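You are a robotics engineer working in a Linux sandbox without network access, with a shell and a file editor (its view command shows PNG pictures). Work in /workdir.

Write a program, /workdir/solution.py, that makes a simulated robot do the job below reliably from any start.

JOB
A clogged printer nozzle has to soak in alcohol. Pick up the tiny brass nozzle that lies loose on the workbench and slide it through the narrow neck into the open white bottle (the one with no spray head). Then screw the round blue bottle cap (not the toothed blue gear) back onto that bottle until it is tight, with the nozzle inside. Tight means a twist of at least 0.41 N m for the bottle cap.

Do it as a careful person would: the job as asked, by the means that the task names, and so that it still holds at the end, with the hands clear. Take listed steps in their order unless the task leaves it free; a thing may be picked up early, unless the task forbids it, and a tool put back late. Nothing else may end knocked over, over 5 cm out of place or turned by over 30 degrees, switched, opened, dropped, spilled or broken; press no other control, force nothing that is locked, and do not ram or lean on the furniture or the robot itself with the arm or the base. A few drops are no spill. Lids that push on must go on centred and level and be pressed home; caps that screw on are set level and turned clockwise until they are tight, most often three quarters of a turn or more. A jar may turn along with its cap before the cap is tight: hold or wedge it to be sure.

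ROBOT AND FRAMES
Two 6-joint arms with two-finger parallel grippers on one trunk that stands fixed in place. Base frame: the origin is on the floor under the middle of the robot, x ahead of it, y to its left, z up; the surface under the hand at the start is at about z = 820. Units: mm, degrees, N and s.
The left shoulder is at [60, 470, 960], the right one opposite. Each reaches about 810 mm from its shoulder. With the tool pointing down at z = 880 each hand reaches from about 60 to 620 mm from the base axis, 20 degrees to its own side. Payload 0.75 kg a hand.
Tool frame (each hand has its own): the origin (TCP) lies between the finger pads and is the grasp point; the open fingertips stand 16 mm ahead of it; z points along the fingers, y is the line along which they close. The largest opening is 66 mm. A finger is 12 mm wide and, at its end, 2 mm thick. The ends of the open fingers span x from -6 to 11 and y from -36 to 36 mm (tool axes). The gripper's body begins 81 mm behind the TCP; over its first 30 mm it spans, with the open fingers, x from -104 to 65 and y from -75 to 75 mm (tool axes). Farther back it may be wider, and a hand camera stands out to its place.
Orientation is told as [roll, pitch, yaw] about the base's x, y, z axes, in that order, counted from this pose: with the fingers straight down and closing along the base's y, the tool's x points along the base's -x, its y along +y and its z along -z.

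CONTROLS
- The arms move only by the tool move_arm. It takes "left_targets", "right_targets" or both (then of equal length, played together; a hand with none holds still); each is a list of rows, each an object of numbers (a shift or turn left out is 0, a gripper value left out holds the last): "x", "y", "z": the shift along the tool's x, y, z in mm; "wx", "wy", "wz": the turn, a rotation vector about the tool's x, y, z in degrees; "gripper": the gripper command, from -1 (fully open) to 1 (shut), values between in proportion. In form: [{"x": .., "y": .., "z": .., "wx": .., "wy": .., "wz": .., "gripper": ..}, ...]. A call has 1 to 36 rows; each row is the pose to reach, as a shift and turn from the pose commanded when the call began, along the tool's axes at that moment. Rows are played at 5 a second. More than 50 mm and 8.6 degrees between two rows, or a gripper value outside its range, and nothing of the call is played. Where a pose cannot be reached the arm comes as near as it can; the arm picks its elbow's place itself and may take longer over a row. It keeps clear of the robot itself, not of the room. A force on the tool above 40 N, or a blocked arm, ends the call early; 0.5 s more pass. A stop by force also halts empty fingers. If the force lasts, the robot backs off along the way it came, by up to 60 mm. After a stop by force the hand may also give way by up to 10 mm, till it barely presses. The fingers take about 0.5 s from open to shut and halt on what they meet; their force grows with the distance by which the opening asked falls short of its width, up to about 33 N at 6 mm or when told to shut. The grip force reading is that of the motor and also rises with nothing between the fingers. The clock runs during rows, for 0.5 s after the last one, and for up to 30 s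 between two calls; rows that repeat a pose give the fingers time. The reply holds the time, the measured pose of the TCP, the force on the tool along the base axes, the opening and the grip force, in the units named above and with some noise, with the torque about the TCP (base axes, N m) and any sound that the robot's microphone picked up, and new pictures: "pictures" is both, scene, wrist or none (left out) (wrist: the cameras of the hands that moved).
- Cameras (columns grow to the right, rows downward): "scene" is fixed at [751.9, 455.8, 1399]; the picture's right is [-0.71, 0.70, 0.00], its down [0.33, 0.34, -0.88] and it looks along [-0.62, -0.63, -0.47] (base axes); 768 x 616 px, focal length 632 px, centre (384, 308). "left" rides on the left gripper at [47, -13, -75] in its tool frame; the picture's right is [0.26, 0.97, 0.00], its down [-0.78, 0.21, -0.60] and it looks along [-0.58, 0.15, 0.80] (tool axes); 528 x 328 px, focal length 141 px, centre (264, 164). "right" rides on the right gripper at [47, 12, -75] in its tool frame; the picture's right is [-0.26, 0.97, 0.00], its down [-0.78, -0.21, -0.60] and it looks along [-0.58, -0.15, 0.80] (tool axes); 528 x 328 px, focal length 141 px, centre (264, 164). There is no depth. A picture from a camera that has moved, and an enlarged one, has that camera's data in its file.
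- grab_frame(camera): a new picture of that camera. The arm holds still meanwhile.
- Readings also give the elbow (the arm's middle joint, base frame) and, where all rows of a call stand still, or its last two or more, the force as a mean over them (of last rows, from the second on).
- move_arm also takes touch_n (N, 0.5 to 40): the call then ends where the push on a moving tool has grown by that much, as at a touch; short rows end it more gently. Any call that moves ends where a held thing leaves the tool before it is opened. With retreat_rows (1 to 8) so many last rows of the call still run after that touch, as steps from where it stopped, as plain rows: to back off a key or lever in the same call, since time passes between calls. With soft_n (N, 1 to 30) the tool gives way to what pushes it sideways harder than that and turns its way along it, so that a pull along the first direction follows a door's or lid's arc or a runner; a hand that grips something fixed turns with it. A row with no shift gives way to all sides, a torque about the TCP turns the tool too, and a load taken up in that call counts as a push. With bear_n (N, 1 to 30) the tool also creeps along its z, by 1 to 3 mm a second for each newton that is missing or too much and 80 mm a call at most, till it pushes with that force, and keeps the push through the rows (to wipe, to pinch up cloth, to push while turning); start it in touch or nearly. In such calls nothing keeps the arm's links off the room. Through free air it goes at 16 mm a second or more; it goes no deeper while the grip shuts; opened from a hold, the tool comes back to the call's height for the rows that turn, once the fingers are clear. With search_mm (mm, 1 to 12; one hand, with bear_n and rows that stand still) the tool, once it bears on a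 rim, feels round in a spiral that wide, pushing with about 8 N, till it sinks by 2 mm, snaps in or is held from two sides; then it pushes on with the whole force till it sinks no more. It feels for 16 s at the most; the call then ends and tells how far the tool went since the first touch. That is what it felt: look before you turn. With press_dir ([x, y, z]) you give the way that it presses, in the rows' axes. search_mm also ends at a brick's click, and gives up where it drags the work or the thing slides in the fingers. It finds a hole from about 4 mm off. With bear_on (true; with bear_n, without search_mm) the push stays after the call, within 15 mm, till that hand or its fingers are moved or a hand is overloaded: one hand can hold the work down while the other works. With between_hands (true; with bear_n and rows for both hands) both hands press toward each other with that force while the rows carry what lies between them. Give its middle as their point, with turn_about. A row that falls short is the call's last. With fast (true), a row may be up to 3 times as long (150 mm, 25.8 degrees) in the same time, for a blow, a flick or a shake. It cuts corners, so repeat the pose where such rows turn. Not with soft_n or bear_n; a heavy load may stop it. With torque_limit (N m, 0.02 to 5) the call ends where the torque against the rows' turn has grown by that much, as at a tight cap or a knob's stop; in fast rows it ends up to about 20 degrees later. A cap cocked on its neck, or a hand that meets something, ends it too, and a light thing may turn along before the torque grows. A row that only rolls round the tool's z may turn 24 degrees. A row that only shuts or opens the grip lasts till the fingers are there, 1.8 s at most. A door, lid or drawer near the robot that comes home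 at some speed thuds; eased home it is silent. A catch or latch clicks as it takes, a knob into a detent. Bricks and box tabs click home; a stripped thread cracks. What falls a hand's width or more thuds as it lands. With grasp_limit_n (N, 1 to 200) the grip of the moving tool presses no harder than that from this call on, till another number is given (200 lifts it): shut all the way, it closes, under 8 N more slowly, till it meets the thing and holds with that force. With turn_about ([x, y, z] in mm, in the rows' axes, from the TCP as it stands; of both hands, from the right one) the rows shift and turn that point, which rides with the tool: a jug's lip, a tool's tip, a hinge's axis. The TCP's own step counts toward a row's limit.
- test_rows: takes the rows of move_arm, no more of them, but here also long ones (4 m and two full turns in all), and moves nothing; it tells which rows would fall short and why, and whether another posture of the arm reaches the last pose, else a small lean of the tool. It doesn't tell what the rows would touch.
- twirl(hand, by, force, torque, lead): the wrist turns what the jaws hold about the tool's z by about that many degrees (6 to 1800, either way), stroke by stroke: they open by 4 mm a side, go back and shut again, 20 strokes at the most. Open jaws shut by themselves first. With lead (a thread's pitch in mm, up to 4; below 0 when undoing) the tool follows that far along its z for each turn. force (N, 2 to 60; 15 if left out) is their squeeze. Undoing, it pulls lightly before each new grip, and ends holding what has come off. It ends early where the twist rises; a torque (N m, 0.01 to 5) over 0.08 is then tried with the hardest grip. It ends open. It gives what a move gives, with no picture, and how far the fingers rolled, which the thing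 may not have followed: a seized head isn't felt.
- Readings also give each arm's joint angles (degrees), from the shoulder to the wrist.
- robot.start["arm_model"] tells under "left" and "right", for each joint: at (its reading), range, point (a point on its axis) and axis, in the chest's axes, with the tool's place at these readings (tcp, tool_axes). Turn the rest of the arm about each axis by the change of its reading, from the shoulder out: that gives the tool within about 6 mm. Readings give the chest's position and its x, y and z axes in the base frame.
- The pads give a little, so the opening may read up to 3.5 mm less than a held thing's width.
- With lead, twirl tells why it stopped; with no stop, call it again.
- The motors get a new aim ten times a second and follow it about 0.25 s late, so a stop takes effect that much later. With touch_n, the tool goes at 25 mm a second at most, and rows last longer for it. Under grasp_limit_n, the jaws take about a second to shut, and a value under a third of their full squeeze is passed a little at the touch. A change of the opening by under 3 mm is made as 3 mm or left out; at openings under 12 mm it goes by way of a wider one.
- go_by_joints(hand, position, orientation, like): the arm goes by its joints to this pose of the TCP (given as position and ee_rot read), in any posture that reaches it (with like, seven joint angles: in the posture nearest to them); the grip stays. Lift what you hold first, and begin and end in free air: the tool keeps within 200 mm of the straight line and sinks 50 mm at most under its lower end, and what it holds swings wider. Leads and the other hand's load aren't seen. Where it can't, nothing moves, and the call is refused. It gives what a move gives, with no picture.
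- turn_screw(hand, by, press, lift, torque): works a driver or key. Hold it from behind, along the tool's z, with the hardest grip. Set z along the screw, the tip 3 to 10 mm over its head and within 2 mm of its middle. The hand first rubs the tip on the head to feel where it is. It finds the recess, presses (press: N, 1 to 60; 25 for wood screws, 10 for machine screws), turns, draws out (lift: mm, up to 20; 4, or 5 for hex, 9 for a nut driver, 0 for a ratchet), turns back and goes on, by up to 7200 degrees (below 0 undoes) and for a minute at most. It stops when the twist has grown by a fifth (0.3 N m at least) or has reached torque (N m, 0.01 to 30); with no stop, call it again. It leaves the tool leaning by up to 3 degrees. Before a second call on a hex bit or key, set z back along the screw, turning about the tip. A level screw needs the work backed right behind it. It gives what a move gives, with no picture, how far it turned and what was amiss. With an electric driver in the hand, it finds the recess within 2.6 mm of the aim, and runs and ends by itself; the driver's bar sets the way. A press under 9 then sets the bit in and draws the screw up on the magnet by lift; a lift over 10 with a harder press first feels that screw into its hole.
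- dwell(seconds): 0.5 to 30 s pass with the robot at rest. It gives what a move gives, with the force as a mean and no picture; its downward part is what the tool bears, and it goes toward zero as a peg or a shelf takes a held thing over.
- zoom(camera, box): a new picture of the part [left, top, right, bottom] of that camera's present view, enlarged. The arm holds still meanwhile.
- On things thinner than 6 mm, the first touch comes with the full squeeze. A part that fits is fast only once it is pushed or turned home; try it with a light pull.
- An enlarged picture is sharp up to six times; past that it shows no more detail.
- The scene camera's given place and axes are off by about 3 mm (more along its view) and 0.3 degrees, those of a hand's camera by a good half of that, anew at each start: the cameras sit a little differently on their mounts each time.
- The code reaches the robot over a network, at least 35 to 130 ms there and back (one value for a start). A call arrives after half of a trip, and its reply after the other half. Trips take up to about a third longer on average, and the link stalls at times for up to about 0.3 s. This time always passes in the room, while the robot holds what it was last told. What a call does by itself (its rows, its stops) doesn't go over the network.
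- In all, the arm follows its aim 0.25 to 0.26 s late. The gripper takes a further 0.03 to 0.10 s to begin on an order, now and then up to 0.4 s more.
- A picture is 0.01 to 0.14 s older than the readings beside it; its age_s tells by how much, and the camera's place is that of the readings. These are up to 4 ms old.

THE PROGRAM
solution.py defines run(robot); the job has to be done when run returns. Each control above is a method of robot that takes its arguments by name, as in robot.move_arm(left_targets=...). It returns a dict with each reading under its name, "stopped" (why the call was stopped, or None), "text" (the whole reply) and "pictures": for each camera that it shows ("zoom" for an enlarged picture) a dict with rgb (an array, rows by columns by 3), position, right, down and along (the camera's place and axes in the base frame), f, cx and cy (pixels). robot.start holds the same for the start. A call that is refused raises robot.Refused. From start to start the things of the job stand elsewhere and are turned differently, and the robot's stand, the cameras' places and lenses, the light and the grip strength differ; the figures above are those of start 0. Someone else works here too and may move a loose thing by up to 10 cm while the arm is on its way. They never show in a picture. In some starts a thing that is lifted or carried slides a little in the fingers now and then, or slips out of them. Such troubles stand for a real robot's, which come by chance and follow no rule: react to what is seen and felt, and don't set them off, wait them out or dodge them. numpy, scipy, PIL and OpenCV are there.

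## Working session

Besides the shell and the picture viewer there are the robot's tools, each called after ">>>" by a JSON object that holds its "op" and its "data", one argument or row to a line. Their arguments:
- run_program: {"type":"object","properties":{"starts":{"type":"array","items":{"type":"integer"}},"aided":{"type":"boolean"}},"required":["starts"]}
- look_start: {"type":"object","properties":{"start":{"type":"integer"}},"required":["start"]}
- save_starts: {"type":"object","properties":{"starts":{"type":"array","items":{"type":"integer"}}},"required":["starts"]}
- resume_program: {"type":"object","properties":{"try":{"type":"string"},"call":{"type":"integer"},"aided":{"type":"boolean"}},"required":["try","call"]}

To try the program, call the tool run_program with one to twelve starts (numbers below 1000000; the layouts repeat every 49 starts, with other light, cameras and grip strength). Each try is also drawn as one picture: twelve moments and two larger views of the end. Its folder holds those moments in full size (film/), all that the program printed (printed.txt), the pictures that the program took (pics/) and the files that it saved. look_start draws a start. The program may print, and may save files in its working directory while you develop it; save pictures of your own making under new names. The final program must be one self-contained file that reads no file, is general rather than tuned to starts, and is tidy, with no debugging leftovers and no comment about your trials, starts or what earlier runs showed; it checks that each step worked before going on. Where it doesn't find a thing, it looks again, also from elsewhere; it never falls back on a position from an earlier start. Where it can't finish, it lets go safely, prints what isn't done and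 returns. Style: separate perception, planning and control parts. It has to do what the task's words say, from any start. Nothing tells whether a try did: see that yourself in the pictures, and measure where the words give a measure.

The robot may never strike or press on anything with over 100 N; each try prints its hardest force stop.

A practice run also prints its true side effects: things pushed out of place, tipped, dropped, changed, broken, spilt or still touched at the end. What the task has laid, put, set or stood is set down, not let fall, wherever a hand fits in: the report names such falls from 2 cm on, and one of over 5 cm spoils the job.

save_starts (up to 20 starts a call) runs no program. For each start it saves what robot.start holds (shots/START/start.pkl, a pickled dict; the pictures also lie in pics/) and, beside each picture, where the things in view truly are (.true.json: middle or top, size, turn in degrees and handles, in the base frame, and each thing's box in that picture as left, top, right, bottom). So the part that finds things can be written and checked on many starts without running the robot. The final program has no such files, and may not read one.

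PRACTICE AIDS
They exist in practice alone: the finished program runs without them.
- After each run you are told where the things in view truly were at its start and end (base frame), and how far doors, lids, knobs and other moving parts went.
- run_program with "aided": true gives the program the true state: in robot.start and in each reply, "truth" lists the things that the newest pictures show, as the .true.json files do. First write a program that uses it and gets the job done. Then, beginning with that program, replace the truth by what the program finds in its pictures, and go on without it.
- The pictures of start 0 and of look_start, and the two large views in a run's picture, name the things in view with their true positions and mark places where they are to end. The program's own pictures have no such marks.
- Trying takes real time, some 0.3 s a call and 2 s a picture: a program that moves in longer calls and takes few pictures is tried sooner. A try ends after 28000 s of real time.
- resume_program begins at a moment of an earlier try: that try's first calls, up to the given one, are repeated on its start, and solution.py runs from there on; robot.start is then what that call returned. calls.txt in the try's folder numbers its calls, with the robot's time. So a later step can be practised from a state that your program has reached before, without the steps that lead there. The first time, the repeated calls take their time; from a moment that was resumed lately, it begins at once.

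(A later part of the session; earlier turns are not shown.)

```bash
cd /workdir && cat dev/src/1_perception.py
```

```text
# ======================================================================================
# Perception
# ======================================================================================

WOOD_TONE = np.array([0.36, 0.22, -0.2])
BLUE_EDGE, WHITE_EDGE, MOUTH_EDGE, SHADE_EDGE, BRASS_EDGE, FINGER_EDGE = range(6)


def raw_tones(rgb):
    """Warmth log(R/B), yellowness log(G/B) and log brightness, damped in the dark."""
    red, green, blue = np.moveaxis(np.log(rgb + 8.0), -1, 0)
    return np.stack([red - blue, green - blue, (red + green + blue) / 3], axis=-1)


def blueness(tones):
    return ramp(tones[..., 0], -0.15, -0.45)


def brassiness(tones):
    warmth, yellow = tones[..., 0], tones[..., 1]
    return ramp(yellow, 0.45, 0.8) * ramp(warmth - yellow, -0.05, 0.05) * ramp(2 * yellow - warmth, 0.1, 0.3)


def woodiness(tones):
    warmth, yellow, shade = np.moveaxis(tones, -1, 0)
    return (warmth > 0.2) & (warmth < 0.95) & (yellow < 0.6) & (warmth - yellow > -0.05) & (shade > -1.1)


def grid_on_bench(area, spacing):
    x, y = np.meshgrid(*(np.arange(low, high, spacing) for low, high in area.T))
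    return np.column_stack([x.ravel(), y.ravel(), np.full(x.size, BENCH_Z)])


def sample(image, pixels):
    """Bilinear samples of an image at a two-dimensional array of pixels."""
    pixels = np.clip(pixels, -10, 10000).astype(np.float32)
    return cv2.remap(image, pixels[..., 0], pixels[..., 1], cv2.INTER_LINEAR, borderMode=cv2.BORDER_REPLICATE)


class Lens:
    """A pinhole camera: its place, its axes as rows (right, down, along) and its pixel grid."""

    def __init__(self, eye, axes, focal, centre, size):
        self.eye, self.axes, self.focal, self.centre, self.size = eye, axes, focal, centre, size

    def project(self, points):
        local = (np.asarray(points, float) - self.eye) @ self.axes.T
        return self.centre + self.focal * local[..., :2] / np.maximum(local[..., 2:], 1e-3)

    def scale(self, points):
        """Pixels per mm at these points."""
        return self.focal / np.maximum((np.asarray(points, float) - self.eye) @ self.axes[2], 1e-3)

    def ray(self, pixel):
        return unit(np.append((np.asarray(pixel, float) - self.centre) / self.focal, 1) @ self.axes)

    def on_level(self, pixel, z):
        """Where a pixel's ray meets a height; None if it does not go down to it."""
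        ray = self.ray(pixel)
        return self.eye + ray * (z - self.eye[2]) / ray[2] if ray[2] < -0.05 else None

    def inside(self, pixels, margin=0):
        return np.all((pixels >= margin) & (pixels <= self.size - 1 - margin), axis=-1)

    def cover(self, points):
        """The mask of pixels that the convex hull of some points covers."""
        pixels = np.clip(self.project(points), -8000, 8000)
        mask = np.zeros(self.size[::-1], np.uint8)
        cv2.fillConvexPoly(mask, cv2.convexHull((pixels * 16).astype(np.int32)), 1, shift=4)
        return mask > 0


class Picture(Lens):
    """A camera picture. Its tones are free of the camera's cast; hidden marks what is in the way."""

    def __init__(self, data, cast=None, shift=0.0):
        self.rgb = np.asarray(data["rgb"], np.float32)
        axes = unit([data["right"], data["down"], data["along"]])
        centre = np.array([data["cx"], data["cy"]], float) - 0.5
        super().__init__(np.asarray(data["position"], float) + shift, axes, float(data["f"]), centre,
                         np.array(self.rgb.shape[1::-1]))
        self.cast = self.cast_on_bench() if cast is None else cast
        self.hidden = np.zeros(self.rgb.shape[:2], bool)

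    def cast_on_bench(self):
        """The camera's colour cast and brightness, judged by how the wooden bench looks in it."""
        pixels = self.project(grid_on_bench(np.array([[330.0, -450.0], [600.0, 450.0]]), 5.0))
        columns, rows = pixels[self.inside(pixels)].astype(int).T
        tones = raw_tones(self.rgb[rows, columns])
        wood = tones[(tones[:, 0] > 0.1) & (tones[:, 2] > 4.5)]
        return np.median(wood, axis=0) - WOOD_TONE if len(wood) > 100 else np.array([0, 0, 5.4])

    def blurred(self, sigma):
        return cv2.GaussianBlur(self.rgb, (0, 0), max(sigma, 0.5))

    def tones(self, rgb=None):
        return (raw_tones(self.blurred(0.7) if rgb is None else rgb) - self.cast).astype(np.float32)

    def shows(self, pixels, margin=0):
        columns, rows = np.moveaxis(np.clip(pixels, 0, self.size - 1).round().astype(int), -1, 0)
        return self.inside(pixels, margin) & ~self.hidden[rows, columns]

    def hide_fingers(self, tool, opening, margin):
        for side in (-1, 1):
            tip, root = np.split(finger_corners(opening, side), 2)
            back = root + (root - tip) * 0.3 + [0, side * 8, 0] * np.array([[0], [0], [1], [1]])
            self.hide(tool.point(np.vstack([tip, root, back])), margin * self.scale(tool.position))

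    def hide(self, points, margin):
        free = (~self.cover(points)).astype(np.uint8)
        self.hidden |= cv2.distanceTransform(free, cv2.DIST_L2, 3) <= margin


def hull_of(pose, profile, margin=0.0):
    """Points on the surface of a body of revolution, grown by a margin."""
    angles = np.linspace(0, 2 * np.pi, 36, endpoint=False)
    heights = profile[:, 0] + margin * np.sign(profile[:, 0] - profile[:, 0].mean())
    rings = [np.column_stack([radius * np.cos(angles), radius * np.sin(angles), np.full(len(angles), height)])
             for height, radius in zip(heights, profile[:, 1] + margin)]
    return pose.foot + np.vstack(rings) @ pose.frame.T


# ---- Edges that a round thing shows to an eye, in the thing's own frame ----

def edges_of(points, normals, kind, keep=True):
    """Rows of point, outward normal (across the line of sight) and kind of edge."""
    rows = np.column_stack([points, unit(normals), np.full(len(points), kind)])
    return rows[np.broadcast_to(keep, len(rows))]


def circle_edges(eye, height, radius, outward, kind, count, facing=-1.0, tube=0.0):
    """A circle's edges; outward is the (radial, axial) way from the colour named by kind."""
    angles = np.linspace(0, 2 * np.pi, count, endpoint=False)
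    radial = np.column_stack([np.cos(angles), np.sin(angles), np.zeros(count)])
    points = radial * radius + UP * height
    sight = unit(eye - points)
    normals = unit(np.cross(np.cross(UP, radial), sight))
    side = np.sum(normals * (outward[0] * radial + outward[1] * UP), axis=1)
    normals *= np.sign(side)[:, None]
    keep = (np.abs(side) > 0.1) & (np.sum(radial * sight, axis=1) > facing)
    return edges_of(points + tube * normals, normals, kind, keep)


def side_edges(eye, profile, heights, kind):
    """The two side outlines of a body of revolution."""
    heights = np.asarray(heights, float)
    radii = np.interp(heights, *profile.T)
    slopes = (np.interp(heights + 0.5, *profile.T) - np.interp(heights - 0.5, *profile.T))
    cosines = (radii + slopes * (eye[2] - heights)) / max(length(eye[:2]), 1e-3)
    parts = []
    for sign in (-1, 1):
        angles = np.arctan2(eye[1], eye[0]) + sign * np.arccos(np.clip(cosines, -1, 1))
        radial = np.column_stack([np.cos(angles), np.sin(angles), np.zeros(len(angles))])
        parts.append(edges_of(radial * radii[:, None] + np.outer(heights, UP),
                              radial - np.outer(slopes, UP), kind, np.abs(cosines) < 1))
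    return np.vstack(parts)


def in_sight(points, eye, profile):
    """Which points a body of revolution does not hide from the eye."""
    probes = points[:, None] + np.geomspace(1.5, 200, 30)[:, None] * unit(eye - points)[:, None]
    radii = np.interp(probes[..., 2], *profile.T, left=0, right=0)
    return ~(np.hypot(probes[..., 0], probes[..., 1]) < radii - 0.3).any(axis=1)


def bottle_edges(eye):
    side_heights = np.r_[12:90:8, 111:120:4, 120:136:0.7, 137:155:3, 165:178:2.5]
    parts = [circle_edges(eye, RING_HEIGHT, RING_RADIUS - 1, (1, 0), BLUE_EDGE, 90, tube=1.0),
             circle_edges(eye, BAND_TOP, BOTTLE_RADIUS, (0, 1), BLUE_EDGE, 48, facing=0.15),
             circle_edges(eye, BAND_BOTTOM, BOTTLE_RADIUS, (0, -1), BLUE_EDGE, 48, facing=0.15),
             side_edges(eye, BOTTLE_PROFILE, side_heights, WHITE_EDGE)]
    if eye[2] - BOTTLE_HEIGHT > 0.15 * length(eye[:2]):
        parts.append(circle_edges(eye, BOTTLE_HEIGHT, MOUTH_RADIUS, (1, 0), MOUTH_EDGE, 60))
    edges = np.vstack(parts)
    return edges[in_sight(edges[:, :3], eye, BOTTLE_PROFILE)]


def cap_edges(eye):
    top = circle_edges(eye, CAP_HEIGHT - 1, CAP_RADIUS - 1, (1, 0), BLUE_EDGE, 72, tube=1.0)
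    far = top[:, :2] @ eye[:2] < CAP_RADIUS ** 2
    return np.vstack([top[far], side_edges(eye, CAP_PROFILE, np.arange(2, 15, 3), BLUE_EDGE),
                      circle_edges(eye, 0, CAP_RADIUS, (1, 0), BLUE_EDGE, 72, facing=0.03),
                      circle_edges(eye, CAP_HEIGHT - 1, CAP_RADIUS, (1, 0), SHADE_EDGE, 60, facing=0.15)])


def nozzle_edges(eye):
    head = circle_edges(eye, 18, 4.3, (1, 0), BRASS_EDGE, 20)
    edges = np.vstack([side_edges(eye, NOZZLE_PROFILE, np.r_[0.5:13.8:0.8, 15.5, 17, 19, 20], BRASS_EDGE),
                       circle_edges(eye, 0, 3, (1, 0), BRASS_EDGE, 28, facing=0.0),
                       head[head[:, :2] @ eye[:2] < 0]])
    just_outside = edges[:, :3] + 0.6 * edges[:, 3:6]
    behind = just_outside + 100 * unit(just_outside - eye)
    clear = in_sight(just_outside, eye, NOZZLE_PROFILE)
    return edges[clear & in_sight(just_outside, behind, NOZZLE_PROFILE)]


# ---- Fitting a pose to the edges in a picture ----

def edge_likeness(kind, inner, outer):
    """How well the tones on both sides of candidate edges suit a kind of edge, 0 to 1."""
    warmer, yellower, brighter = np.moveaxis(outer - inner, -1, 0)
    warmth, yellow, shade = np.moveaxis(inner, -1, 0)
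    if kind == BLUE_EDGE:
        return ramp(warmer, 0.08, 0.35) * ramp(warmth, 0.25, 0.0)
    if kind == WHITE_EDGE:
        white = ramp(warmth, 0.45, 0.3) * ramp(warmth, -0.35, -0.2) * ramp(shade, -1.3, -0.9)
        return ramp(np.abs(warmer) + 0.5 * np.abs(brighter), 0.04, 0.16) * white
    if kind == MOUTH_EDGE:
        return ramp(brighter, 0.04, 0.25) * ramp(np.abs(outer[..., 0] - 0.05), 0.35, 0.2) * (1 - blueness(inner))
    if kind == SHADE_EDGE:
        return ramp(-brighter, 0.03, 0.15) * blueness(inner) * ramp(outer[..., 0], 0.0, -0.2)
    if kind == BRASS_EDGE:
        return ramp(-yellower, 0.1, 0.35) * ramp(yellow, 0.35, 0.55)
    return ramp(brighter, 0.15, 0.5) * ramp(shade, -0.6, -0.9)


def likenesses(kinds, inner, outer):
    """Edge likeness for rows of candidates, each row with its own kind of edge."""
    result = np.zeros(inner.shape[:-1])
    for kind in np.unique(kinds):
        result[kinds == kind] = edge_likeness(kind, inner[kinds == kind], outer[kinds == kind])
    return result


def measure_edges(picture, pixels, directions, kinds, reach):
    """Search along each direction for the edge; gives its offset in pixels and a weight."""
    step = max(0.5, reach / 14)
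    gap = int(round(max(1.5 / step, 0.25 * reach / step, 2)))
    offsets = np.arange(-int(reach / step) - gap - 1, int(reach / step) + gap + 2) * step
    colours = sample(picture.blurred(max(0.7, 0.7 * step)), pixels[:, None] + offsets[:, None] * directions[:, None])
    tones = picture.tones(colours)
    slope = np.linalg.norm(colours[:, 2:] - colours[:, :-2], axis=-1)[:, gap - 1:1 - gap]
    likely = likenesses(kinds, tones[:, :-2 * gap], tones[:, 2 * gap:])[:, 1:-1]
    offsets = offsets[gap + 1:-gap - 1]
    left, middle, right = slope[:, :-2], slope[:, 1:-1], slope[:, 2:]
    peaks = (middle >= left) & (middle > right) & (middle > 2.0)
    scores = peaks * likely * np.sqrt(middle) * np.exp(-(offsets / reach) ** 2)
    best = np.arange(len(pixels)), scores.argmax(axis=1)
    curvature = np.minimum(left[best] - 2 * middle[best] + right[best], -1e-6)
    found = offsets[best[1]] + step * np.clip(0.5 * (left[best] - right[best]) / curvature, -1, 1)
    return found, likely[best] * (scores[best] > 0)


def placed_edges(eye, model, pose):
    """A model's edges at a pose: their points, normals and kinds."""
    frame = pose.frame
    edges = model((eye - pose.foot) @ frame)
    return pose.foot + edges[:, :3] @ frame.T, edges[:, 3:6] @ frame.T, edges[:, 6].astype(int)


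def across_picture(picture, points, normals):
    """For each edge, the way across it in the picture, and the pixels it moves per mm."""
    sight = unit(points - picture.eye)
    along = picture.project(points + np.cross(normals, sight)) - picture.project(points)
    moved = picture.project(points + normals) - picture.project(points)
    directions = unit(along[:, ::-1] * [1, -1])
    gains = np.sum(moved * directions, axis=1)
    return directions * np.sign(gains)[:, None], np.abs(gains)


def align_edges(picture, points, normals, kinds, width, levers, belief, drift):
    """One robust least-squares step that moves edges onto those of the picture.

    Levers tell how far each edge moves along its normal per unit of each unknown. Gives the
    change of the unknowns and, for each edge, whether it was found in place.
    """
    directions, gains = across_picture(picture, points, normals)
    found, weights = measure_edges(picture, picture.project(points), directions, kinds, width)
    jacobian = levers * gains[:, None]
    change = np.zeros(levers.shape[1])
    for spread in (0.7 * width, 0.4 * width, 0.25 * width, 0.25 * width):
        misses = found - jacobian @ change
        rows = np.sqrt(weights) / (1 + (misses / spread) ** 2) / width
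        change = np.linalg.lstsq(np.vstack([jacobian * rows[:, None], belief]),
                                 np.r_[found * rows, -belief @ drift], rcond=None)[0]
    return change, (weights > 0.3) & (np.abs(found - jacobian @ change) < 0.5 * width)


def search_widths(reach, scale):
    """Search widths in pixels, narrowing from a reach in mm."""
    finest = max(2.0, 0.6 * scale)
    return np.r_[np.geomspace(max(reach * scale, finest), finest, 8), finest, finest]


def fit_pose(picture, model, guess, pivot, reach, lean=4.0, depth=30.0, height=30.0):
    """Refine a pose until the model's edges lie on those of the picture.

    The search starts reach mm wide. Lean (degrees), depth (along the line of sight) and height
    tell how far the guess may be off, for the point at the pivot height. The result's quality is
    the share of the edges in view that were found in place.
    """
    pose = guess
    belief = np.zeros((8, 6))
    belief[:3, :3], belief[3:6, 3:] = np.eye(3) / 50, np.eye(3) / lean
    belief[6, :3], belief[7, :3] = unit(guess.at(pivot) - picture.eye) / depth, UP / height
    for width in search_widths(reach, float(picture.scale(guess.at(pivot)))):
        points, normals, kinds = placed_edges(picture.eye, model, pose)
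        shown = picture.shows(picture.project(points), 3)
        if shown.sum() < 10:
            return replace(pose, quality=0.0)
        points, normals, kinds = points[shown], normals[shown], kinds[shown]
        levers = np.hstack([normals, np.radians(np.cross(points - pose.at(pivot), normals))])
        drift = np.r_[pose.at(pivot) - guess.at(pivot), turn_of(swing(guess.axis, pose.axis))]
        change, in_place = align_edges(picture, points, normals, kinds, width, levers, belief, drift)
        axis = turn(change[3:]) @ pose.axis
        quality = in_place.sum() / max(len(points), 0.3 * len(shown), 25)
        pose = Pose(pose.at(pivot) + change[:3] - pivot * axis, axis, float(quality))
    return pose


def match_scores(picture, tones, model, pose, shifts, gap):
    """How well the model's edges show at each shift of a pose, 0 to 1."""
    points, normals, kinds = (part[::2] for part in placed_edges(picture.eye, model, pose))
    directions = across_picture(picture, points, normals)[0][:, None]
    pixels = picture.project(points[:, None] + shifts)
    shown = picture.shows(pixels)
    inner, outer = sample(tones, pixels - gap * directions), sample(tones, pixels + gap * directions)
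    matches = likenesses(kinds, inner, outer) * shown
    groups = [kinds == WHITE_EDGE, kinds != WHITE_EDGE]
    shares = [matches[group].sum(axis=0) / np.maximum(shown[group].sum(axis=0), 0.4 * group.sum())
              for group in groups if group.any()]
    return np.prod(np.add(shares, 0.05), axis=0) ** (1 / len(shares)) - 0.05


def peaks_of(places, scores, apart, least):
    """The best-scoring places that lie well apart, best first."""
    scores = scores.copy()
    while len(scores) and scores.max() > least:
        best = places[scores.argmax()]
        scores[np.linalg.norm(places - best, axis=1) < apart] = 0
        yield best


# ---- Finding the things ----

def in_work_area(point):
    return point is not None and bool(np.all((point[:2] > WORK_AREA[0]) & (point[:2] < WORK_AREA[1])))


def blobs(mask, least_area):
    """The pixels (column, row) of each connected patch of a mask."""
    labels, _ = ndimage.label(mask, np.ones((3, 3)))
    for number, window in enumerate(ndimage.find_objects(labels), 1):
        rows, columns = np.nonzero(labels[window] == number)
        if len(rows) >= least_area:
            yield np.column_stack([columns + window[1].start, rows + window[0].start])


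def bottle_guesses(picture):
    """Places on the bench that look like the bottle, likeliest first."""
    gap = max(1.5, 2.0 * float(picture.scale(np.array([420, 0, 950]))))
    tones = picture.tones(picture.blurred(0.5 * gap))
    shifts = grid_on_bench(np.array([[-30.0, -30.0], [30.0, 30.0]]), 3.0) * [1, 1, 0]
    middles = [foot for foot in grid_on_bench(WORK_AREA + 30, 60.0)
               if picture.inside(picture.project(foot + 140 * UP), -40)]
    feet = np.array([middle + shifts for middle in middles]).reshape(-1, 3)
    scores = np.ravel([match_scores(picture, tones, bottle_edges, Pose(middle, UP), shifts, gap) for middle in middles])
    return [Pose(foot, UP) for foot in islice(peaks_of(feet, scores, 30, 0.2), 4)]


def fit_bottle(picture, guess, within):
    """The bottle, if it shows within so many mm of where it is expected."""
    starts = [guess]
    if within > 4:
        sight = swing(UP, guess.at(RING_HEIGHT) - picture.eye)
        sideways, gap = np.linspace(-within, within, 21), max(1.5, within / 12 * float(picture.scale(guess.at(150))))
        shifts = np.stack(np.meshgrid(sideways, sideways, sideways[::4]), -1).reshape(-1, 3) @ sight.T
        scores = match_scores(picture, picture.tones(picture.blurred(0.5 * gap)), bottle_edges, guess, shifts, gap)
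        starts = [Pose(foot, guess.axis) for foot in islice(peaks_of(guess.foot + shifts, scores, 8, 0.12), 3)]
    fits = [fit_pose(picture, bottle_edges, start, RING_HEIGHT, 4.0) for start in starts]
    best = max(fits, key=lambda pose: pose.quality, default=None)
    return best if best is not None and best.quality > 0.5 else None


def cap_guesses(picture, bench_z=BENCH_Z):
    """Blue patches on the bench of about the cap's size, likeliest first."""
    tones, found = picture.tones(), []
    for blob in blobs((blueness(tones) > 0.5) & (tones[..., 2] > -1.6) & ~picture.hidden, 6):
        middle = picture.on_level(blob.mean(axis=0), bench_z + 0.7 * CAP_HEIGHT)
        if not in_work_area(middle):
            continue
        guess = Pose(middle - 0.7 * CAP_HEIGHT * UP, UP)
        outline = picture.cover(hull_of(guess, CAP_PROFILE))
        common = outline[blob[:, 1], blob[:, 0]].sum()
        overlap = common / (outline.sum() + len(blob) - common)
        if overlap > 0.3 and common > 0.6 * len(blob):
            around = picture.cover(hull_of(guess, CAP_PROFILE, 14)) & ~picture.cover(hull_of(guess, CAP_PROFILE, 7))
            found.append(replace(guess, quality=overlap * (0.3 + woodiness(tones[around]).sum() / max(around.sum(), 1))))
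    return sorted(found, key=lambda pose: -pose.quality)


def nozzle_guesses(picture, bench_z=BENCH_Z):
    """Small brass patches on the bench, likeliest first: (likeness, middle, pixels)."""
    tones, found = picture.tones(), []
    brass, wood = brassiness(tones) * ~picture.hidden, woodiness(tones)
    for blob in blobs(brass > 0.3, 3):
        pixel = blob.mean(axis=0)
        middle = picture.on_level(pixel, bench_z + NOZZLE_LENGTH / 3)
        if not in_work_area(middle):
            continue
        scale = float(picture.scale(middle))
        area = len(blob) / scale ** 2 * (picture.ray(pixel) @ picture.axes[2])
        extent = 2 * np.linalg.norm(blob - pixel, axis=1).max() / scale
        if not (25 < area < 330 and extent < 38):
            continue
        angles = np.linspace(0, 2 * np.pi, 24, endpoint=False)
        around = pixel + (0.5 * extent + 8) * scale * np.column_stack([np.cos(angles), np.sin(angles)])
        columns, rows = np.clip(around, 0, picture.size - 1).astype(int).T
        likeness = (np.percentile(brass[blob[:, 1], blob[:, 0]], 75) * (0.3 + wood[rows, columns].mean())
                    * np.exp(-np.log(area / 125) ** 2))
        found.append((float(likeness), middle, blob))
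    return sorted(found, key=lambda speck: -speck[0])


def fit_cap(picture, guess, within):
    """The cap on the bench, if it shows within so many mm of where it is expected."""
    tones = picture.tones()
    for start in cap_guesses(picture, guess.foot[2]):
        if length(start.foot - guess.foot) > within:
            continue
        fit = fit_pose(picture, cap_edges, replace(start, axis=guess.axis), CAP_HEIGHT / 2, 5.0, lean=3.0, height=8.0)
        top = picture.cover(hull_of(fit, np.array([(CAP_HEIGHT, CAP_RADIUS - 2.5)]))) & ~picture.hidden
        if fit.quality > 0.6 and top.any() and (blueness(tones[top]) > 0.3).mean() > 0.97:
            return fit
    return None


def fit_nozzle(picture, guess, within):
    """The nozzle, standing or lying, if it shows within so many mm of where it is expected."""
    bench_z = guess.foot[2] - (0 if guess.upright else 3)
    for _, middle, blob in nozzle_guesses(picture, bench_z):
        if length(level(middle - guess.at(10.5))) > within + 8:
            continue
        pixel = blob.mean(axis=0)
        long_way = np.linalg.svd(blob - pixel, full_matrices=False)[2][0]
        lying = picture.on_level(pixel, bench_z + 3.7)
        along = unit(picture.on_level(pixel + long_way, bench_z + 3.7) - lying)
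        starts = [Pose(picture.on_level(pixel, bench_z + 11.5) - 11.5 * UP, UP)]
        starts += [Pose(lying - 11.5 * axis, axis) for axis in unit([0.07 * UP + along, 0.07 * UP - along])]
        fits = [fit_pose(picture, nozzle_edges, start, 10.5, 3.0, lean=lean, height=5.0)
                for start, lean in zip(starts, (2.0, 4.0, 4.0))]
        best = max(fits, key=lambda pose: pose.quality + 0.1 * pose.upright)
        if best.quality > 0.5:
            return best
    return None


def shows_brass(picture, pose):
    """Whether there is brass where this pose of the nozzle would have it."""
    there = picture.cover(hull_of(pose, NOZZLE_PROFILE, 3.0))
    return (brassiness(picture.tones()[there]) > 0.3).sum() > 15 * picture.scale(pose.foot) ** 2


def bare_bench(pictures, points):
    """Which points of the bench show as bare wood in any of the pictures."""
    bare = np.zeros(len(points), bool)
    for picture in pictures:
        pixels = picture.project(points)
        wood = sample(woodiness(picture.tones()).astype(np.float32), pixels[None])[0] > 0.5
        bare |= wood & picture.shows(pixels)
    return bare


def camera_offset(picture, tool, opening):
    """How far a hand's camera sits from its given place, judged by the outline of the fingertips."""
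    points, tangents, inward = [], [], []
    for side in (-1, 1):
        corners = tool.point(finger_corners(opening, side))
        for first, second, shares in ((2, 6, (0.07, 0.4)), (0, 1, (0.2, 0.8)), (1, 5, (0.04, 0.25))):
            for share in np.linspace(*shares, 10):
                points.append(corners[first] + share * (corners[second] - corners[first]))
                tangents.append(corners[second] - corners[first])
                inward.append(0.85 * corners[:4].mean(axis=0) + 0.15 * corners[4:].mean(axis=0) - points[-1])
    normals = unit(np.cross(tangents, points - picture.eye))
    normals *= -np.sign(np.sum(normals * inward, axis=1))[:, None]
    shift, kinds = np.zeros(3), np.full(len(points), FINGER_EDGE)
    for width in search_widths(4.0, float(picture.scale(tool.position))):
        change, in_place = align_edges(picture, points + shift, normals, kinds, width, normals, np.eye(3) / 5, shift)
        shift = shift + change
    return -shift if in_place.mean() > 0.6 and length(shift) < 8 else None
```

```bash
cd /workdir && cat dev/src/2_planning.py dev/src/3_control.py
```

```text
# ======================================================================================
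# Planning
# ======================================================================================

JOINTS = [0, 1, 3, 4, 5, 6]
FINGERS_DOWN = np.diag([-1.0, 1.0, -1.0])
WRIST_TO_TOOL = np.array([[0.0, 0.0, 1.0], [0.0, 1.0, 0.0], [-1.0, 0.0, 0.0]])
TRAVEL_Z = BENCH_Z + 215.0
MAP_SPACING = 8.0


def aim(azimuth, tilt, roll=0.0):
    """Tool axes with the fingers leaning from straight down toward an azimuth."""
    return turn([0, 0, azimuth]) @ turn([0, -tilt, 0]) @ FINGERS_DOWN @ turn([0, 0, roll])


class Kinematics:
    """Closed-form model of an arm: a turret, two links in an upright plane, and a round wrist."""

    def __init__(self, start, side):
        model, chest = start["arm_model"][side], np.array(start["chest position"])
        readings, points = np.array(model["at"])[JOINTS], np.array(model["point"])[JOINTS] + chest
        self.limits = np.array(model["range"])[JOINTS]
        self.sense = np.sign(model["axis"][0][2])
        self.shoulder, upper_arm = points[1], points[2] - points[1]
        self.upper, self.fore = length(upper_arm), length(points[4] - points[2])
        self.hand = length(model["tcp"] + chest - points[4])
        outward = turn([0, 0, self.sense * readings[0]])[:, 0]
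        self.crank = np.degrees(np.arctan2(upper_arm @ outward, upper_arm[2])) - readings[1]

    def azimuth(self, point):
        return azimuth_of(point - self.shoulder)

    def stretch(self, tool):
        """How far the wrist is from the shoulder, as a share of the most it can be."""
        return length(tool.point([0, 0, -self.hand]) - self.shoulder) / (self.upper + self.fore)

    def forward(self, joints):
        turret = turn([0, 0, self.sense * joints[0]])
        forearm = turret @ turn([0, joints[1] + joints[2] - 90, 0])
        elbow = self.shoulder + turret @ turn([0, joints[1] + self.crank, 0]) @ UP * self.upper
        rotation = (forearm @ turn([self.sense * joints[3], 0, 0]) @ turn([0, joints[4], 0])
                    @ turn([self.sense * joints[5], 0, 0]) @ WRIST_TO_TOOL)
        return Tool(elbow + forearm[:, 0] * self.fore + rotation[:, 2] * self.hand, rotation)

    def inverse(self, tool):
        """The joint angles for a pose, with the forearm rolled least; beyond reach, those nearest."""
        wrist = tool.point([0, 0, -self.hand])
        azimuth, span = self.azimuth(wrist), min(length(wrist - self.shoulder), self.upper + self.fore - 1e-3)
        rise = 90 - angle_between(wrist - self.shoulder, UP)
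        at_shoulder, at_wrist = (np.degrees(np.arccos(np.clip((a * a + span * span - b * b) / (2 * a * span), -1, 1)))
                                 for a, b in ((self.upper, self.fore), (self.fore, self.upper)))
        shoulder, pitch = 90 - rise - at_shoulder - self.crank, at_wrist - rise
        bent = (turn([0, 0, azimuth]) @ turn([0, pitch, 0])).T @ tool.rotation @ WRIST_TO_TOOL.T
        forearm_roll = (np.degrees(np.arctan2(bent[1, 0], -bent[2, 0])) + 90) % 180 - 90
        rest = turn([-forearm_roll, 0, 0]) @ bent
        bend, roll = np.degrees([np.arctan2(-rest[2, 0], rest[0, 0]), np.arctan2(-rest[1, 2], rest[1, 1])])
        return np.array([self.sense * azimuth, shoulder, pitch + 90 - shoulder,
                         self.sense * forearm_roll, bend, self.sense * roll])

    def strain(self, tool):
        """How awkward a pose is: near full stretch, a straight wrist or a joint's end. Inf if unusable."""
        joints, stretch = self.inverse(tool), self.stretch(tool)
        slack = min((joints - self.limits[:, 0]).min(), (self.limits[:, 1] - joints).min())
        if stretch > 0.985 or slack < 5 or abs(joints[4]) < 12 or abs(joints[3]) > 72:
            return np.inf
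        return (max(stretch - 0.9, 0) / 0.05) ** 2 + (max(28 - abs(joints[4]), 0) / 10) ** 2 + (joints[3] / 60) ** 2

    def raised(self, tool):
        """The pose above this one where the whole hand clears the bottles, drawn in to stay in reach."""
        tool = tool.shifted(UP * max(TRAVEL_Z - tool.point(hand_points(FULL_OPENING))[:, 2].min(), 0))
        for _ in range(60):
            if self.stretch(tool) < 0.97:
                break
            tool = tool.shifted(5 * unit(level(self.shoulder - tool.point([0, 0, -self.hand]))))
        return tool


def box_points(low, high):
    sides = [np.linspace(a, b, int((b - a) / 15) + 2) for a, b in zip(low, high)]
    return np.stack(np.meshgrid(*sides), -1).reshape(-1, 3)


HAND_BODY = np.vstack([box_points((-30, -75, -111), (30, 75, -70)), box_points((30, -30, -111), (68, 30, -62)),
                       box_points((-106, -35, -160), (-30, 35, -81)), box_points((-42, -42, -260), (42, 42, -111))])


def finger_points(opening):
    shares = np.linspace(0, 1.5, 25)[:, None, None]
    fingers = [np.split(finger_corners(opening, side), 2) for side in (-1, 1)]
    return np.vstack([(tip + shares * (root - tip)).reshape(-1, 3) for tip, root in fingers])


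def hand_points(opening):
    return np.vstack([finger_points(opening), HAND_BODY])


def crowding(tool, opening, bottle):
    """How close the hand comes to the bottle, or its body to the bench: 0 with room, inf without."""
    points = tool.point(hand_points(opening)) - bottle.foot
    beside = np.hypot(points[:, 0], points[:, 1]) - np.interp(points[:, 2], *BOTTLE_PROFILE.T)
    gap = min(np.hypot(np.maximum(beside, 0), np.maximum(points[:, 2] - BOTTLE_HEIGHT, 0)).min(),
              tool.point(HAND_BODY)[:, 2].min() - BENCH_Z - 20)
    return np.inf if gap < 8 else (max(30 - gap, 0) / 10) ** 2


def cheapest(options):
    """The (cost, choice) with the least cost."""
    return min(options, key=lambda option: option[0], default=(np.inf, None))


# Where in the hand each thing is held, and how wide the fingers stand on the way to it.
NOZZLE_GRIP, NOZZLE_OPENING = np.array([2.0, 0.0, 9.0]), 32.0
CAP_GRIP, CAP_OPENING = np.array([1.0, 0.0, 11.0]), 50.0
BOTTLE_GRIP, BOTTLE_GRIP_HEIGHT = np.array([0.0, 0.0, -6.0]), 110.0
BEARINGS = np.arange(-75, 76, 15)


def kept_above(tool, opening, z):
    """The same pose, raised if need be so that the fingertips stay above a height."""
    return tool.shifted(UP * max(z - tool.point(finger_points(opening))[:, 2].min(), 0))


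def nozzle_grasp(nozzle, rotation):
    """A standing nozzle is pinched by its head, a lying one with the fingertips down on the bench."""
    if nozzle.upright:
        return Tool.placing(NOZZLE_GRIP, nozzle.at(16.0), rotation)
    across = swing(rotation[:, 1], rotation[:, 1] - level(nozzle.axis) * (rotation[:, 1] @ nozzle.axis))
    tool = Tool.placing(np.array([2.0, 0.0, 14.0]), nozzle.at(12.0), across @ rotation)
    return kept_above(tool, NOZZLE_OPENING, nozzle.at(12.0)[2] - 3.5)


def nozzle_drop(bottle, held, rotation):
    """The pose that holds the nozzle's lower part in the mouth, with the fingers just off the rim."""
    lower = held.at(6.0) if (rotation @ held.axis)[2] > 0 else held.at(15.0)
    tool = Tool.placing(lower, bottle.at(BOTTLE_HEIGHT - 6), rotation)
    return kept_above(tool, NOZZLE_OPENING, bottle.at(BOTTLE_HEIGHT)[2] + 2.5)


def cap_grasp(cap, rotation):
    """From straight above, the tool takes on the cap's axis; a leaning hand keeps its lean."""
    if angle_between(rotation[:, 2], -UP) < 8:
        rotation = swing(rotation[:, 2], -cap.axis) @ rotation
    return kept_above(Tool.placing(CAP_GRIP, cap.at(CAP_HEIGHT / 2), rotation), CAP_OPENING, cap.foot[2] + 2.5)


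def cap_over_neck(bottle, held, rotation):
    """The pose that sets the held cap level on the rim."""
    upright = swing(rotation @ unit(held.axis - UP), bottle.axis) @ rotation
    return Tool.placing(held.foot, bottle.at(BOTTLE_HEIGHT), upright)


def bottle_grasp(bottle, azimuth):
    """The fingers lie nearly level on both sides of the body."""
    return Tool.placing(BOTTLE_GRIP, bottle.at(BOTTLE_GRIP_HEIGHT), bottle.frame @ aim(azimuth, 85))


def approach_cost(kinematics, tool, opening, bottle):
    """The cost of coming straight down to a pose."""
    strain = max(kinematics.strain(tool), kinematics.strain(tool.shifted(50 * UP)))
    return strain + crowding(tool, opening, bottle) if np.isfinite(strain) else strain


def drop_postures(kinematics, bottle):
    """The (strain, rotation) of each way in which an arm can reach over the bottle's mouth."""
    rotations = [aim(kinematics.azimuth(bottle.foot) + bearing, tilt)
                 for bearing, tilt in product(BEARINGS[2:-2], range(10, 91, 10))]
    tools = [Tool.placing(NOZZLE_GRIP, bottle.at(BOTTLE_HEIGHT + 10), rotation) for rotation in rotations]
    postures = [(max(kinematics.strain(tool.shifted(rise * UP)) for rise in (0, 20, 40)), tool.rotation) for tool in tools]
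    return [posture for posture in postures if np.isfinite(posture[0])]


def plan_drop(postures, held_axis):
    """The (cost, rotation) of the easiest posture that holds the nozzle about upright."""
    leans = [np.degrees(np.arccos(min(abs((rotation @ held_axis)[2]), 1))) for _, rotation in postures]
    return cheapest((strain + (lean / 25) ** 2, rotation)
                    for (strain, rotation), lean in zip(postures, leans) if lean < 52)


def plan_nozzle_grasp(kinematics, nozzle, bottle):
    """The (cost, rotation) of an arm's best way to take the nozzle, with the drop in mind."""
    if nozzle.upright:
        angles = product(kinematics.azimuth(nozzle.foot) + BEARINGS, (10, 20, 30, 40))
    else:
        angles = product(azimuth_of(nozzle.axis) + np.array([0, 180]), (-30, -20, -10, 0, 10, 20, 30))
    postures, options = drop_postures(kinematics, bottle), []
    for azimuth, tilt in angles:
        tool = nozzle_grasp(nozzle, aim(azimuth, tilt))
        cost = approach_cost(kinematics, tool, NOZZLE_OPENING, bottle) + (abs(tilt) / 60) ** 2
        if np.isfinite(cost):
            options.append((cost + plan_drop(postures, nozzle.axis @ tool.rotation)[0], tool.rotation))
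    return cheapest(options)


def plan_cap_grasp(kinematics, cap, bottle, leaning):
    """The (cost, rotation) of the best way to take the cap, from straight above or with a leaning hand."""
    if leaning:
        angles = product(np.arange(-120, 121, 15), (-40, -30, -20, 20, 30, 40))
    else:
        angles = product(np.arange(-135, 136, 15), (0,))
    options = []
    for bearing, tilt in angles:
        tool = cap_grasp(cap, aim(kinematics.azimuth(cap.foot) + bearing, tilt))
        options.append((approach_cost(kinematics, tool, CAP_OPENING, bottle) + (bearing / 150) ** 2, tool.rotation))
    return cheapest(options)


def cluttered_share(clutter, start, end, radius):
    """How much of a lane along the bench is not known to be bare."""
    shares = np.clip((clutter - start) @ (end - start) / max(length(end - start) ** 2, 1), 0, 1)
    within = np.linalg.norm(level(clutter - start - shares[:, None] * (end - start)), axis=1) < radius
    return within.sum() * MAP_SPACING ** 2 / (np.pi * radius ** 2)


def plan_cap_place(kinematics, cap, bottle, rotation, clutter):
    """A bare place near the cap where it can be set down and then taken from straight above."""
    options = []
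    for shift in grid_on_bench(np.array([[-120.0, -120.0], [121.0, 121.0]]), 30.0) * [1, 1, 0]:
        place = Pose(cap.foot + shift, UP)
        above = cap_grasp(place, aim(kinematics.azimuth(place.foot), 0))
        cost = approach_cost(kinematics, above, CAP_OPENING, bottle)
        if np.isfinite(cost):
            cost += approach_cost(kinematics, cap_grasp(place, rotation), CAP_OPENING, bottle)
            options.append((cost + length(shift) / 100 + 30 * cluttered_share(clutter, place.foot, place.foot, 50), shift))
    return cheapest(options)


def plan_capping_place(holder, turner, bottle, clutter):
    """The nearest bare place where one arm can hold the bottle while the other stands straight above it."""
    options = []
    for foot in [bottle.foot, *grid_on_bench(np.array([[250.0, -300.0], [520.0, 60.0]]), 15.0)]:
        place = Pose(np.append(foot[:2], BENCH_Z), UP)
        above = Tool(place.at(BOTTLE_HEIGHT + 45), aim(turner.azimuth(place.foot), 0))
        cost = turner.strain(above)
        if np.isfinite(cost):
            cost += holder.strain(bottle_grasp(place, holder.azimuth(place.foot)))
            cost += 20 * cluttered_share(clutter, place.foot, place.foot, 58)
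            cost += 20 * cluttered_share(clutter, bottle.foot, place.foot, 40)
            options.append((cost + length(level(foot - bottle.foot)) / 60, place.foot))
    return cheapest(options)


def lookouts(kinematics):
    """High poses from which a hand's camera covers its side of the bench."""
    for azimuth, reach in ((-35, 380), (5, 300), (-15, 450), (-52, 450)):
        azimuth *= np.sign(kinematics.shoulder[1])
        position = level(kinematics.shoulder) + turn([0, 0, azimuth]) @ [reach, 0, TRAVEL_Z + 40]
        yield Tool(position, aim(azimuth, 10))


# ======================================================================================
# Control
# ======================================================================================

class Link:
    """The robot, and its latest readings."""

    def __init__(self, robot):
        self.robot, self.readings = robot, robot.start

    def call(self, control, **arguments):
        try:
            reply = getattr(self.robot, control)(**arguments)
        except self.robot.Refused as refusal:
            raise StepFailed(f"{control} was refused: {refusal}") from refusal
        if "left_position" in reply:
            self.readings = reply
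        return reply


class Arm:
    """Moves one soft arm precisely.

    Each joint comes to rest short of its aim by its friction (PLAY) and by a sag that depends on
    posture and load. Aims are given with both added, and the sag is learnt from each free move.
    """
    PLAY = np.array([0.2, 1.0, 0.38, 0.3, 0.3, 0.3])
    DEADBAND = np.array([0.04, 0.04, 0.06, 0.12, 0.12, 0.2])

    def __init__(self, link, side):
        self.link, self.side = link, side
        self.kinematics = Kinematics(link.readings, side)
        self.home = self.commanded = self.tool
        self.sag = np.array([0.0, -0.6, -0.15, 0.0, 0.0, 0.0])

    def reading(self, name):
        return np.array(self.link.readings[f"{self.side}_{name}"], float)

    @property
    def tool(self):
        rotation = Rotation.from_euler("xyz", self.reading("ee_rot"), degrees=True).as_matrix()
        return Tool(self.reading("position"), rotation @ FINGERS_DOWN)

    @property
    def joints(self):
        return self.kinematics.inverse(self.tool)

    @property
    def width(self):
        return float(self.reading("width"))

    def send(self, rows, **options):
        """Play rows; gives the reason if they were stopped."""
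        reply = self.link.call("move_arm", **{f"{self.side}_targets": rows}, **options)
        if reply["stopped"]:
            self.commanded = self.tool
        return reply["stopped"]

    def command(self, aims, **options):
        """Command a chain of poses; gives the reason if they were stopped."""
        chain = []
        for goal in aims:
            chain += straight_line((chain or [self.commanded])[-1], goal, 45.0, 8.0)
        for first in range(0, len(chain), 20):
            steps = [np.concatenate(self.commanded.step_to(goal)) for goal in chain[first:first + 20]]
            self.commanded = chain[first + len(steps) - 1]
            rows = [dict(zip(("x", "y", "z", "wx", "wy", "wz"), step.tolist())) for step in steps]
            stopped = self.send(rows, **options)
            if stopped:
                return stopped
        return None

    def follow(self, path, learn=True):
        """Go through these joint angles. Nothing is learnt from a move that may touch something."""
        start = self.joints
        steps = np.diff([start, *path], axis=0)
        headings = np.sign(steps) * (np.abs(steps).sum(axis=0) > self.DEADBAND)
        aims = np.array([start, *path]) + self.sag + self.PLAY * np.vstack([headings[0], headings])
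        stopped = self.command([self.kinematics.forward(joints) for joints in aims])
        if stopped:
            raise StepFailed(f"the {self.side} arm was stopped: {stopped}")
        if learn:
            gains = np.where(np.abs(path[-1] - start) > 3, 0.8, 0.5) * np.abs(headings[-1])
            self.sag += gains * np.clip(path[-1] - self.joints, -2, 2)

    def move(self, goal, pace=20.0, tolerance=0.8, tries=4, learn=True):
        """Go straight to a pose at so many mm a row, and correct what is left."""
        if self.kinematics.stretch(goal) > 0.995:
            raise StepFailed(f"the {self.side} arm cannot reach that far")
        for _ in range(tries):
            self.follow([self.kinematics.inverse(tool) for tool in straight_line(self.tool, goal, pace, 6.0)], learn)
            shift, rotation = self.tool.step_to(goal)
            if length(shift) < tolerance and length(rotation) < max(0.7, tolerance / 2):
                break

    def press(self, goal, pace=3.0):
        """Aim once for a pose that may lie beyond a contact."""
        self.move(goal, pace, tries=1, learn=False)

    def swing_to(self, goal):
        """Go to a pose by the joints; both ends must be high up."""
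        start, end = self.joints, self.kinematics.inverse(goal)
        if start[4] * end[4] > 0:
            rows = int(max(length(goal.position - self.tool.position) / 30, np.abs(end - start).max() / 6)) + 1
            self.follow(np.linspace(start, end, rows + 1)[1:])
            return
        orientation = Rotation.from_matrix(goal.rotation @ FINGERS_DOWN).as_euler("xyz", degrees=True)
        reply = self.link.call("go_by_joints", hand=self.side, position=goal.position.tolist(),
                               orientation=orientation.tolist(), like=np.insert(end, 2, 0).tolist())
        self.commanded = self.tool if reply["stopped"] else goal
        if reply["stopped"]:
            raise StepFailed(f"the {self.side} arm was stopped: {reply['stopped']}")

    def rise(self):
        above = self.kinematics.raised(self.tool)
        if length(above.position - self.tool.position) > 5:
            self.move(above, tries=1)

    def travel(self, goal):
        """Go up, across and down to a pose."""
        self.rise()
        self.swing_to(self.kinematics.raised(goal))
        self.move(goal, tolerance=2.0, tries=3)

    def grip(self, opening):
        """Set the fingers to an opening; 0 shuts them with full force. Gives the width they reach."""
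        self.send([{"gripper": 1 - 2 * opening / FULL_OPENING}] * 3)
        return self.width

    def feel_for_opening(self):
        """Bear down and feel round in a spiral till what is held sinks in."""
        self.send([{}] * 10, bear_n=7, search_mm=4)
        self.commanded = self.tool

    def roll(self, angle, sink=0.0, **options):
        """Turn about the tool's z, clockwise seen from behind, while going a little along it."""
        count = int(abs(angle) / (5 if angle > 0 else 20)) + 1
        rows = [{"wz": float(angle * share), "z": float(sink * share)} for share in np.linspace(0, 1, count + 1)[1:]]
        self.commanded = Tool(self.commanded.point([0, 0, sink]), self.commanded.rotation @ turn([0, 0, angle]))
        return self.send(rows + rows[-1:] * 2, **options)

    @property
    def roll_angle(self):
        """How far the last joint is turned clockwise from its middle."""
        return float(self.kinematics.sense * self.joints[5])

    @property
    def twist(self):
        """The torque against a clockwise turn, in N m."""
        return float(-self.reading("moment") @ self.tool.rotation[:, 2])


def straight_line(start, goal, pace, turn_pace):
    """Evenly spaced poses from just after one pose up to another."""
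    shift, rotation = start.step_to(goal)
    count = int(max(length(shift) / pace, length(rotation) / turn_pace)) + 1
    return [Tool(start.point(shift * share), start.rotation @ turn(rotation * share))
            for share in np.linspace(0, 1, count + 1)[1:]]


class Cameras:
    """Takes pictures. A hand's camera is tied to its fingertips, so it sees things in that arm's own terms."""

    def __init__(self, link, arms):
        self.link, self.arms = link, {arm.side: arm for arm in arms}
        self.first = {name: Picture(data) for name, data in link.readings["pictures"].items()}
        self.mounts = {side: (arm.tool.local(self.first[side].eye), self.first[side].axes @ arm.tool.rotation)
                       for side, arm in self.arms.items()}
        self.corrections = {}

    def lens(self, camera):
        first = self.first[camera]
        if camera not in self.arms:
            return first
        tool, (eye, axes) = self.arms[camera].tool, self.mounts[camera]
        eye = tool.point(eye + self.corrections.get(camera, 0.0))
        return Lens(eye, axes @ tool.rotation.T, first.focal, first.centre, first.size)

    def picture(self, camera, box=None):
        """The camera's whole view, or a part of it enlarged."""
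        if box is None:
            data = self.link.call("grab_frame", camera=camera)["pictures"][camera]
        else:
            data = self.link.call("zoom", camera=camera, box=[int(edge) for edge in box])["pictures"]["zoom"]
        if camera not in self.arms:
            return Picture(data, self.first[camera].cast)
        arm = self.arms[camera]
        picture = Picture(data, self.first[camera].cast, arm.tool.rotation @ self.corrections.get(camera, np.zeros(3)))
        picture.hide_fingers(arm.tool, arm.width, 1.0 if camera in self.corrections else 3.0)
        return picture

    def close_up(self, camera, points):
        """An enlarged picture that takes in these points, as far as the camera sees them."""
        lens = self.lens(camera)
        pixels = np.clip(lens.project(points), 0, lens.size)
        share = np.clip((np.ptp(pixels, axis=0) / lens.size).max(), 1 / 6, 1)
        if share > 0.9:
            return self.picture(camera)
        size = np.round(lens.size * share)
        corner = np.clip(np.round((pixels.min(axis=0) + pixels.max(axis=0) - size) / 2), 0, lens.size - size)
        return self.picture(camera, np.r_[corner, corner + size])

    def sweep(self, camera):
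        """The camera's whole view, then enlarged parts of it that show the bench."""
        yield self.picture(camera)
        lens = self.lens(camera)
        bench = lens.project(grid_on_bench(WORK_AREA, 20.0))
        size = lens.size // 3
        for corner in product(*(np.linspace(0, whole - part, 4) for whole, part in zip(lens.size, size))):
            corner = np.round(corner)
            if np.all((bench > corner) & (bench < corner + size), axis=1).sum() > 20:
                yield self.picture(camera, np.r_[corner, corner + size])

    def calibrate(self, arm):
        """Find where a hand's camera truly sits; the fingers must be apart, with a light ground behind."""
        if arm.side in self.corrections:
            return
        tips = np.vstack([finger_corners(arm.width, side)[:4] for side in (-1, 1)])
        picture = self.close_up(arm.side, arm.tool.point(np.vstack([tips + [8, 0, 5], tips * [1, 1.6, -0.3] - [8, 0, 0]])))
        offset = camera_offset(picture, arm.tool, arm.width)
        if offset is not None:
            self.corrections[arm.side] = offset @ arm.tool.rotation
```

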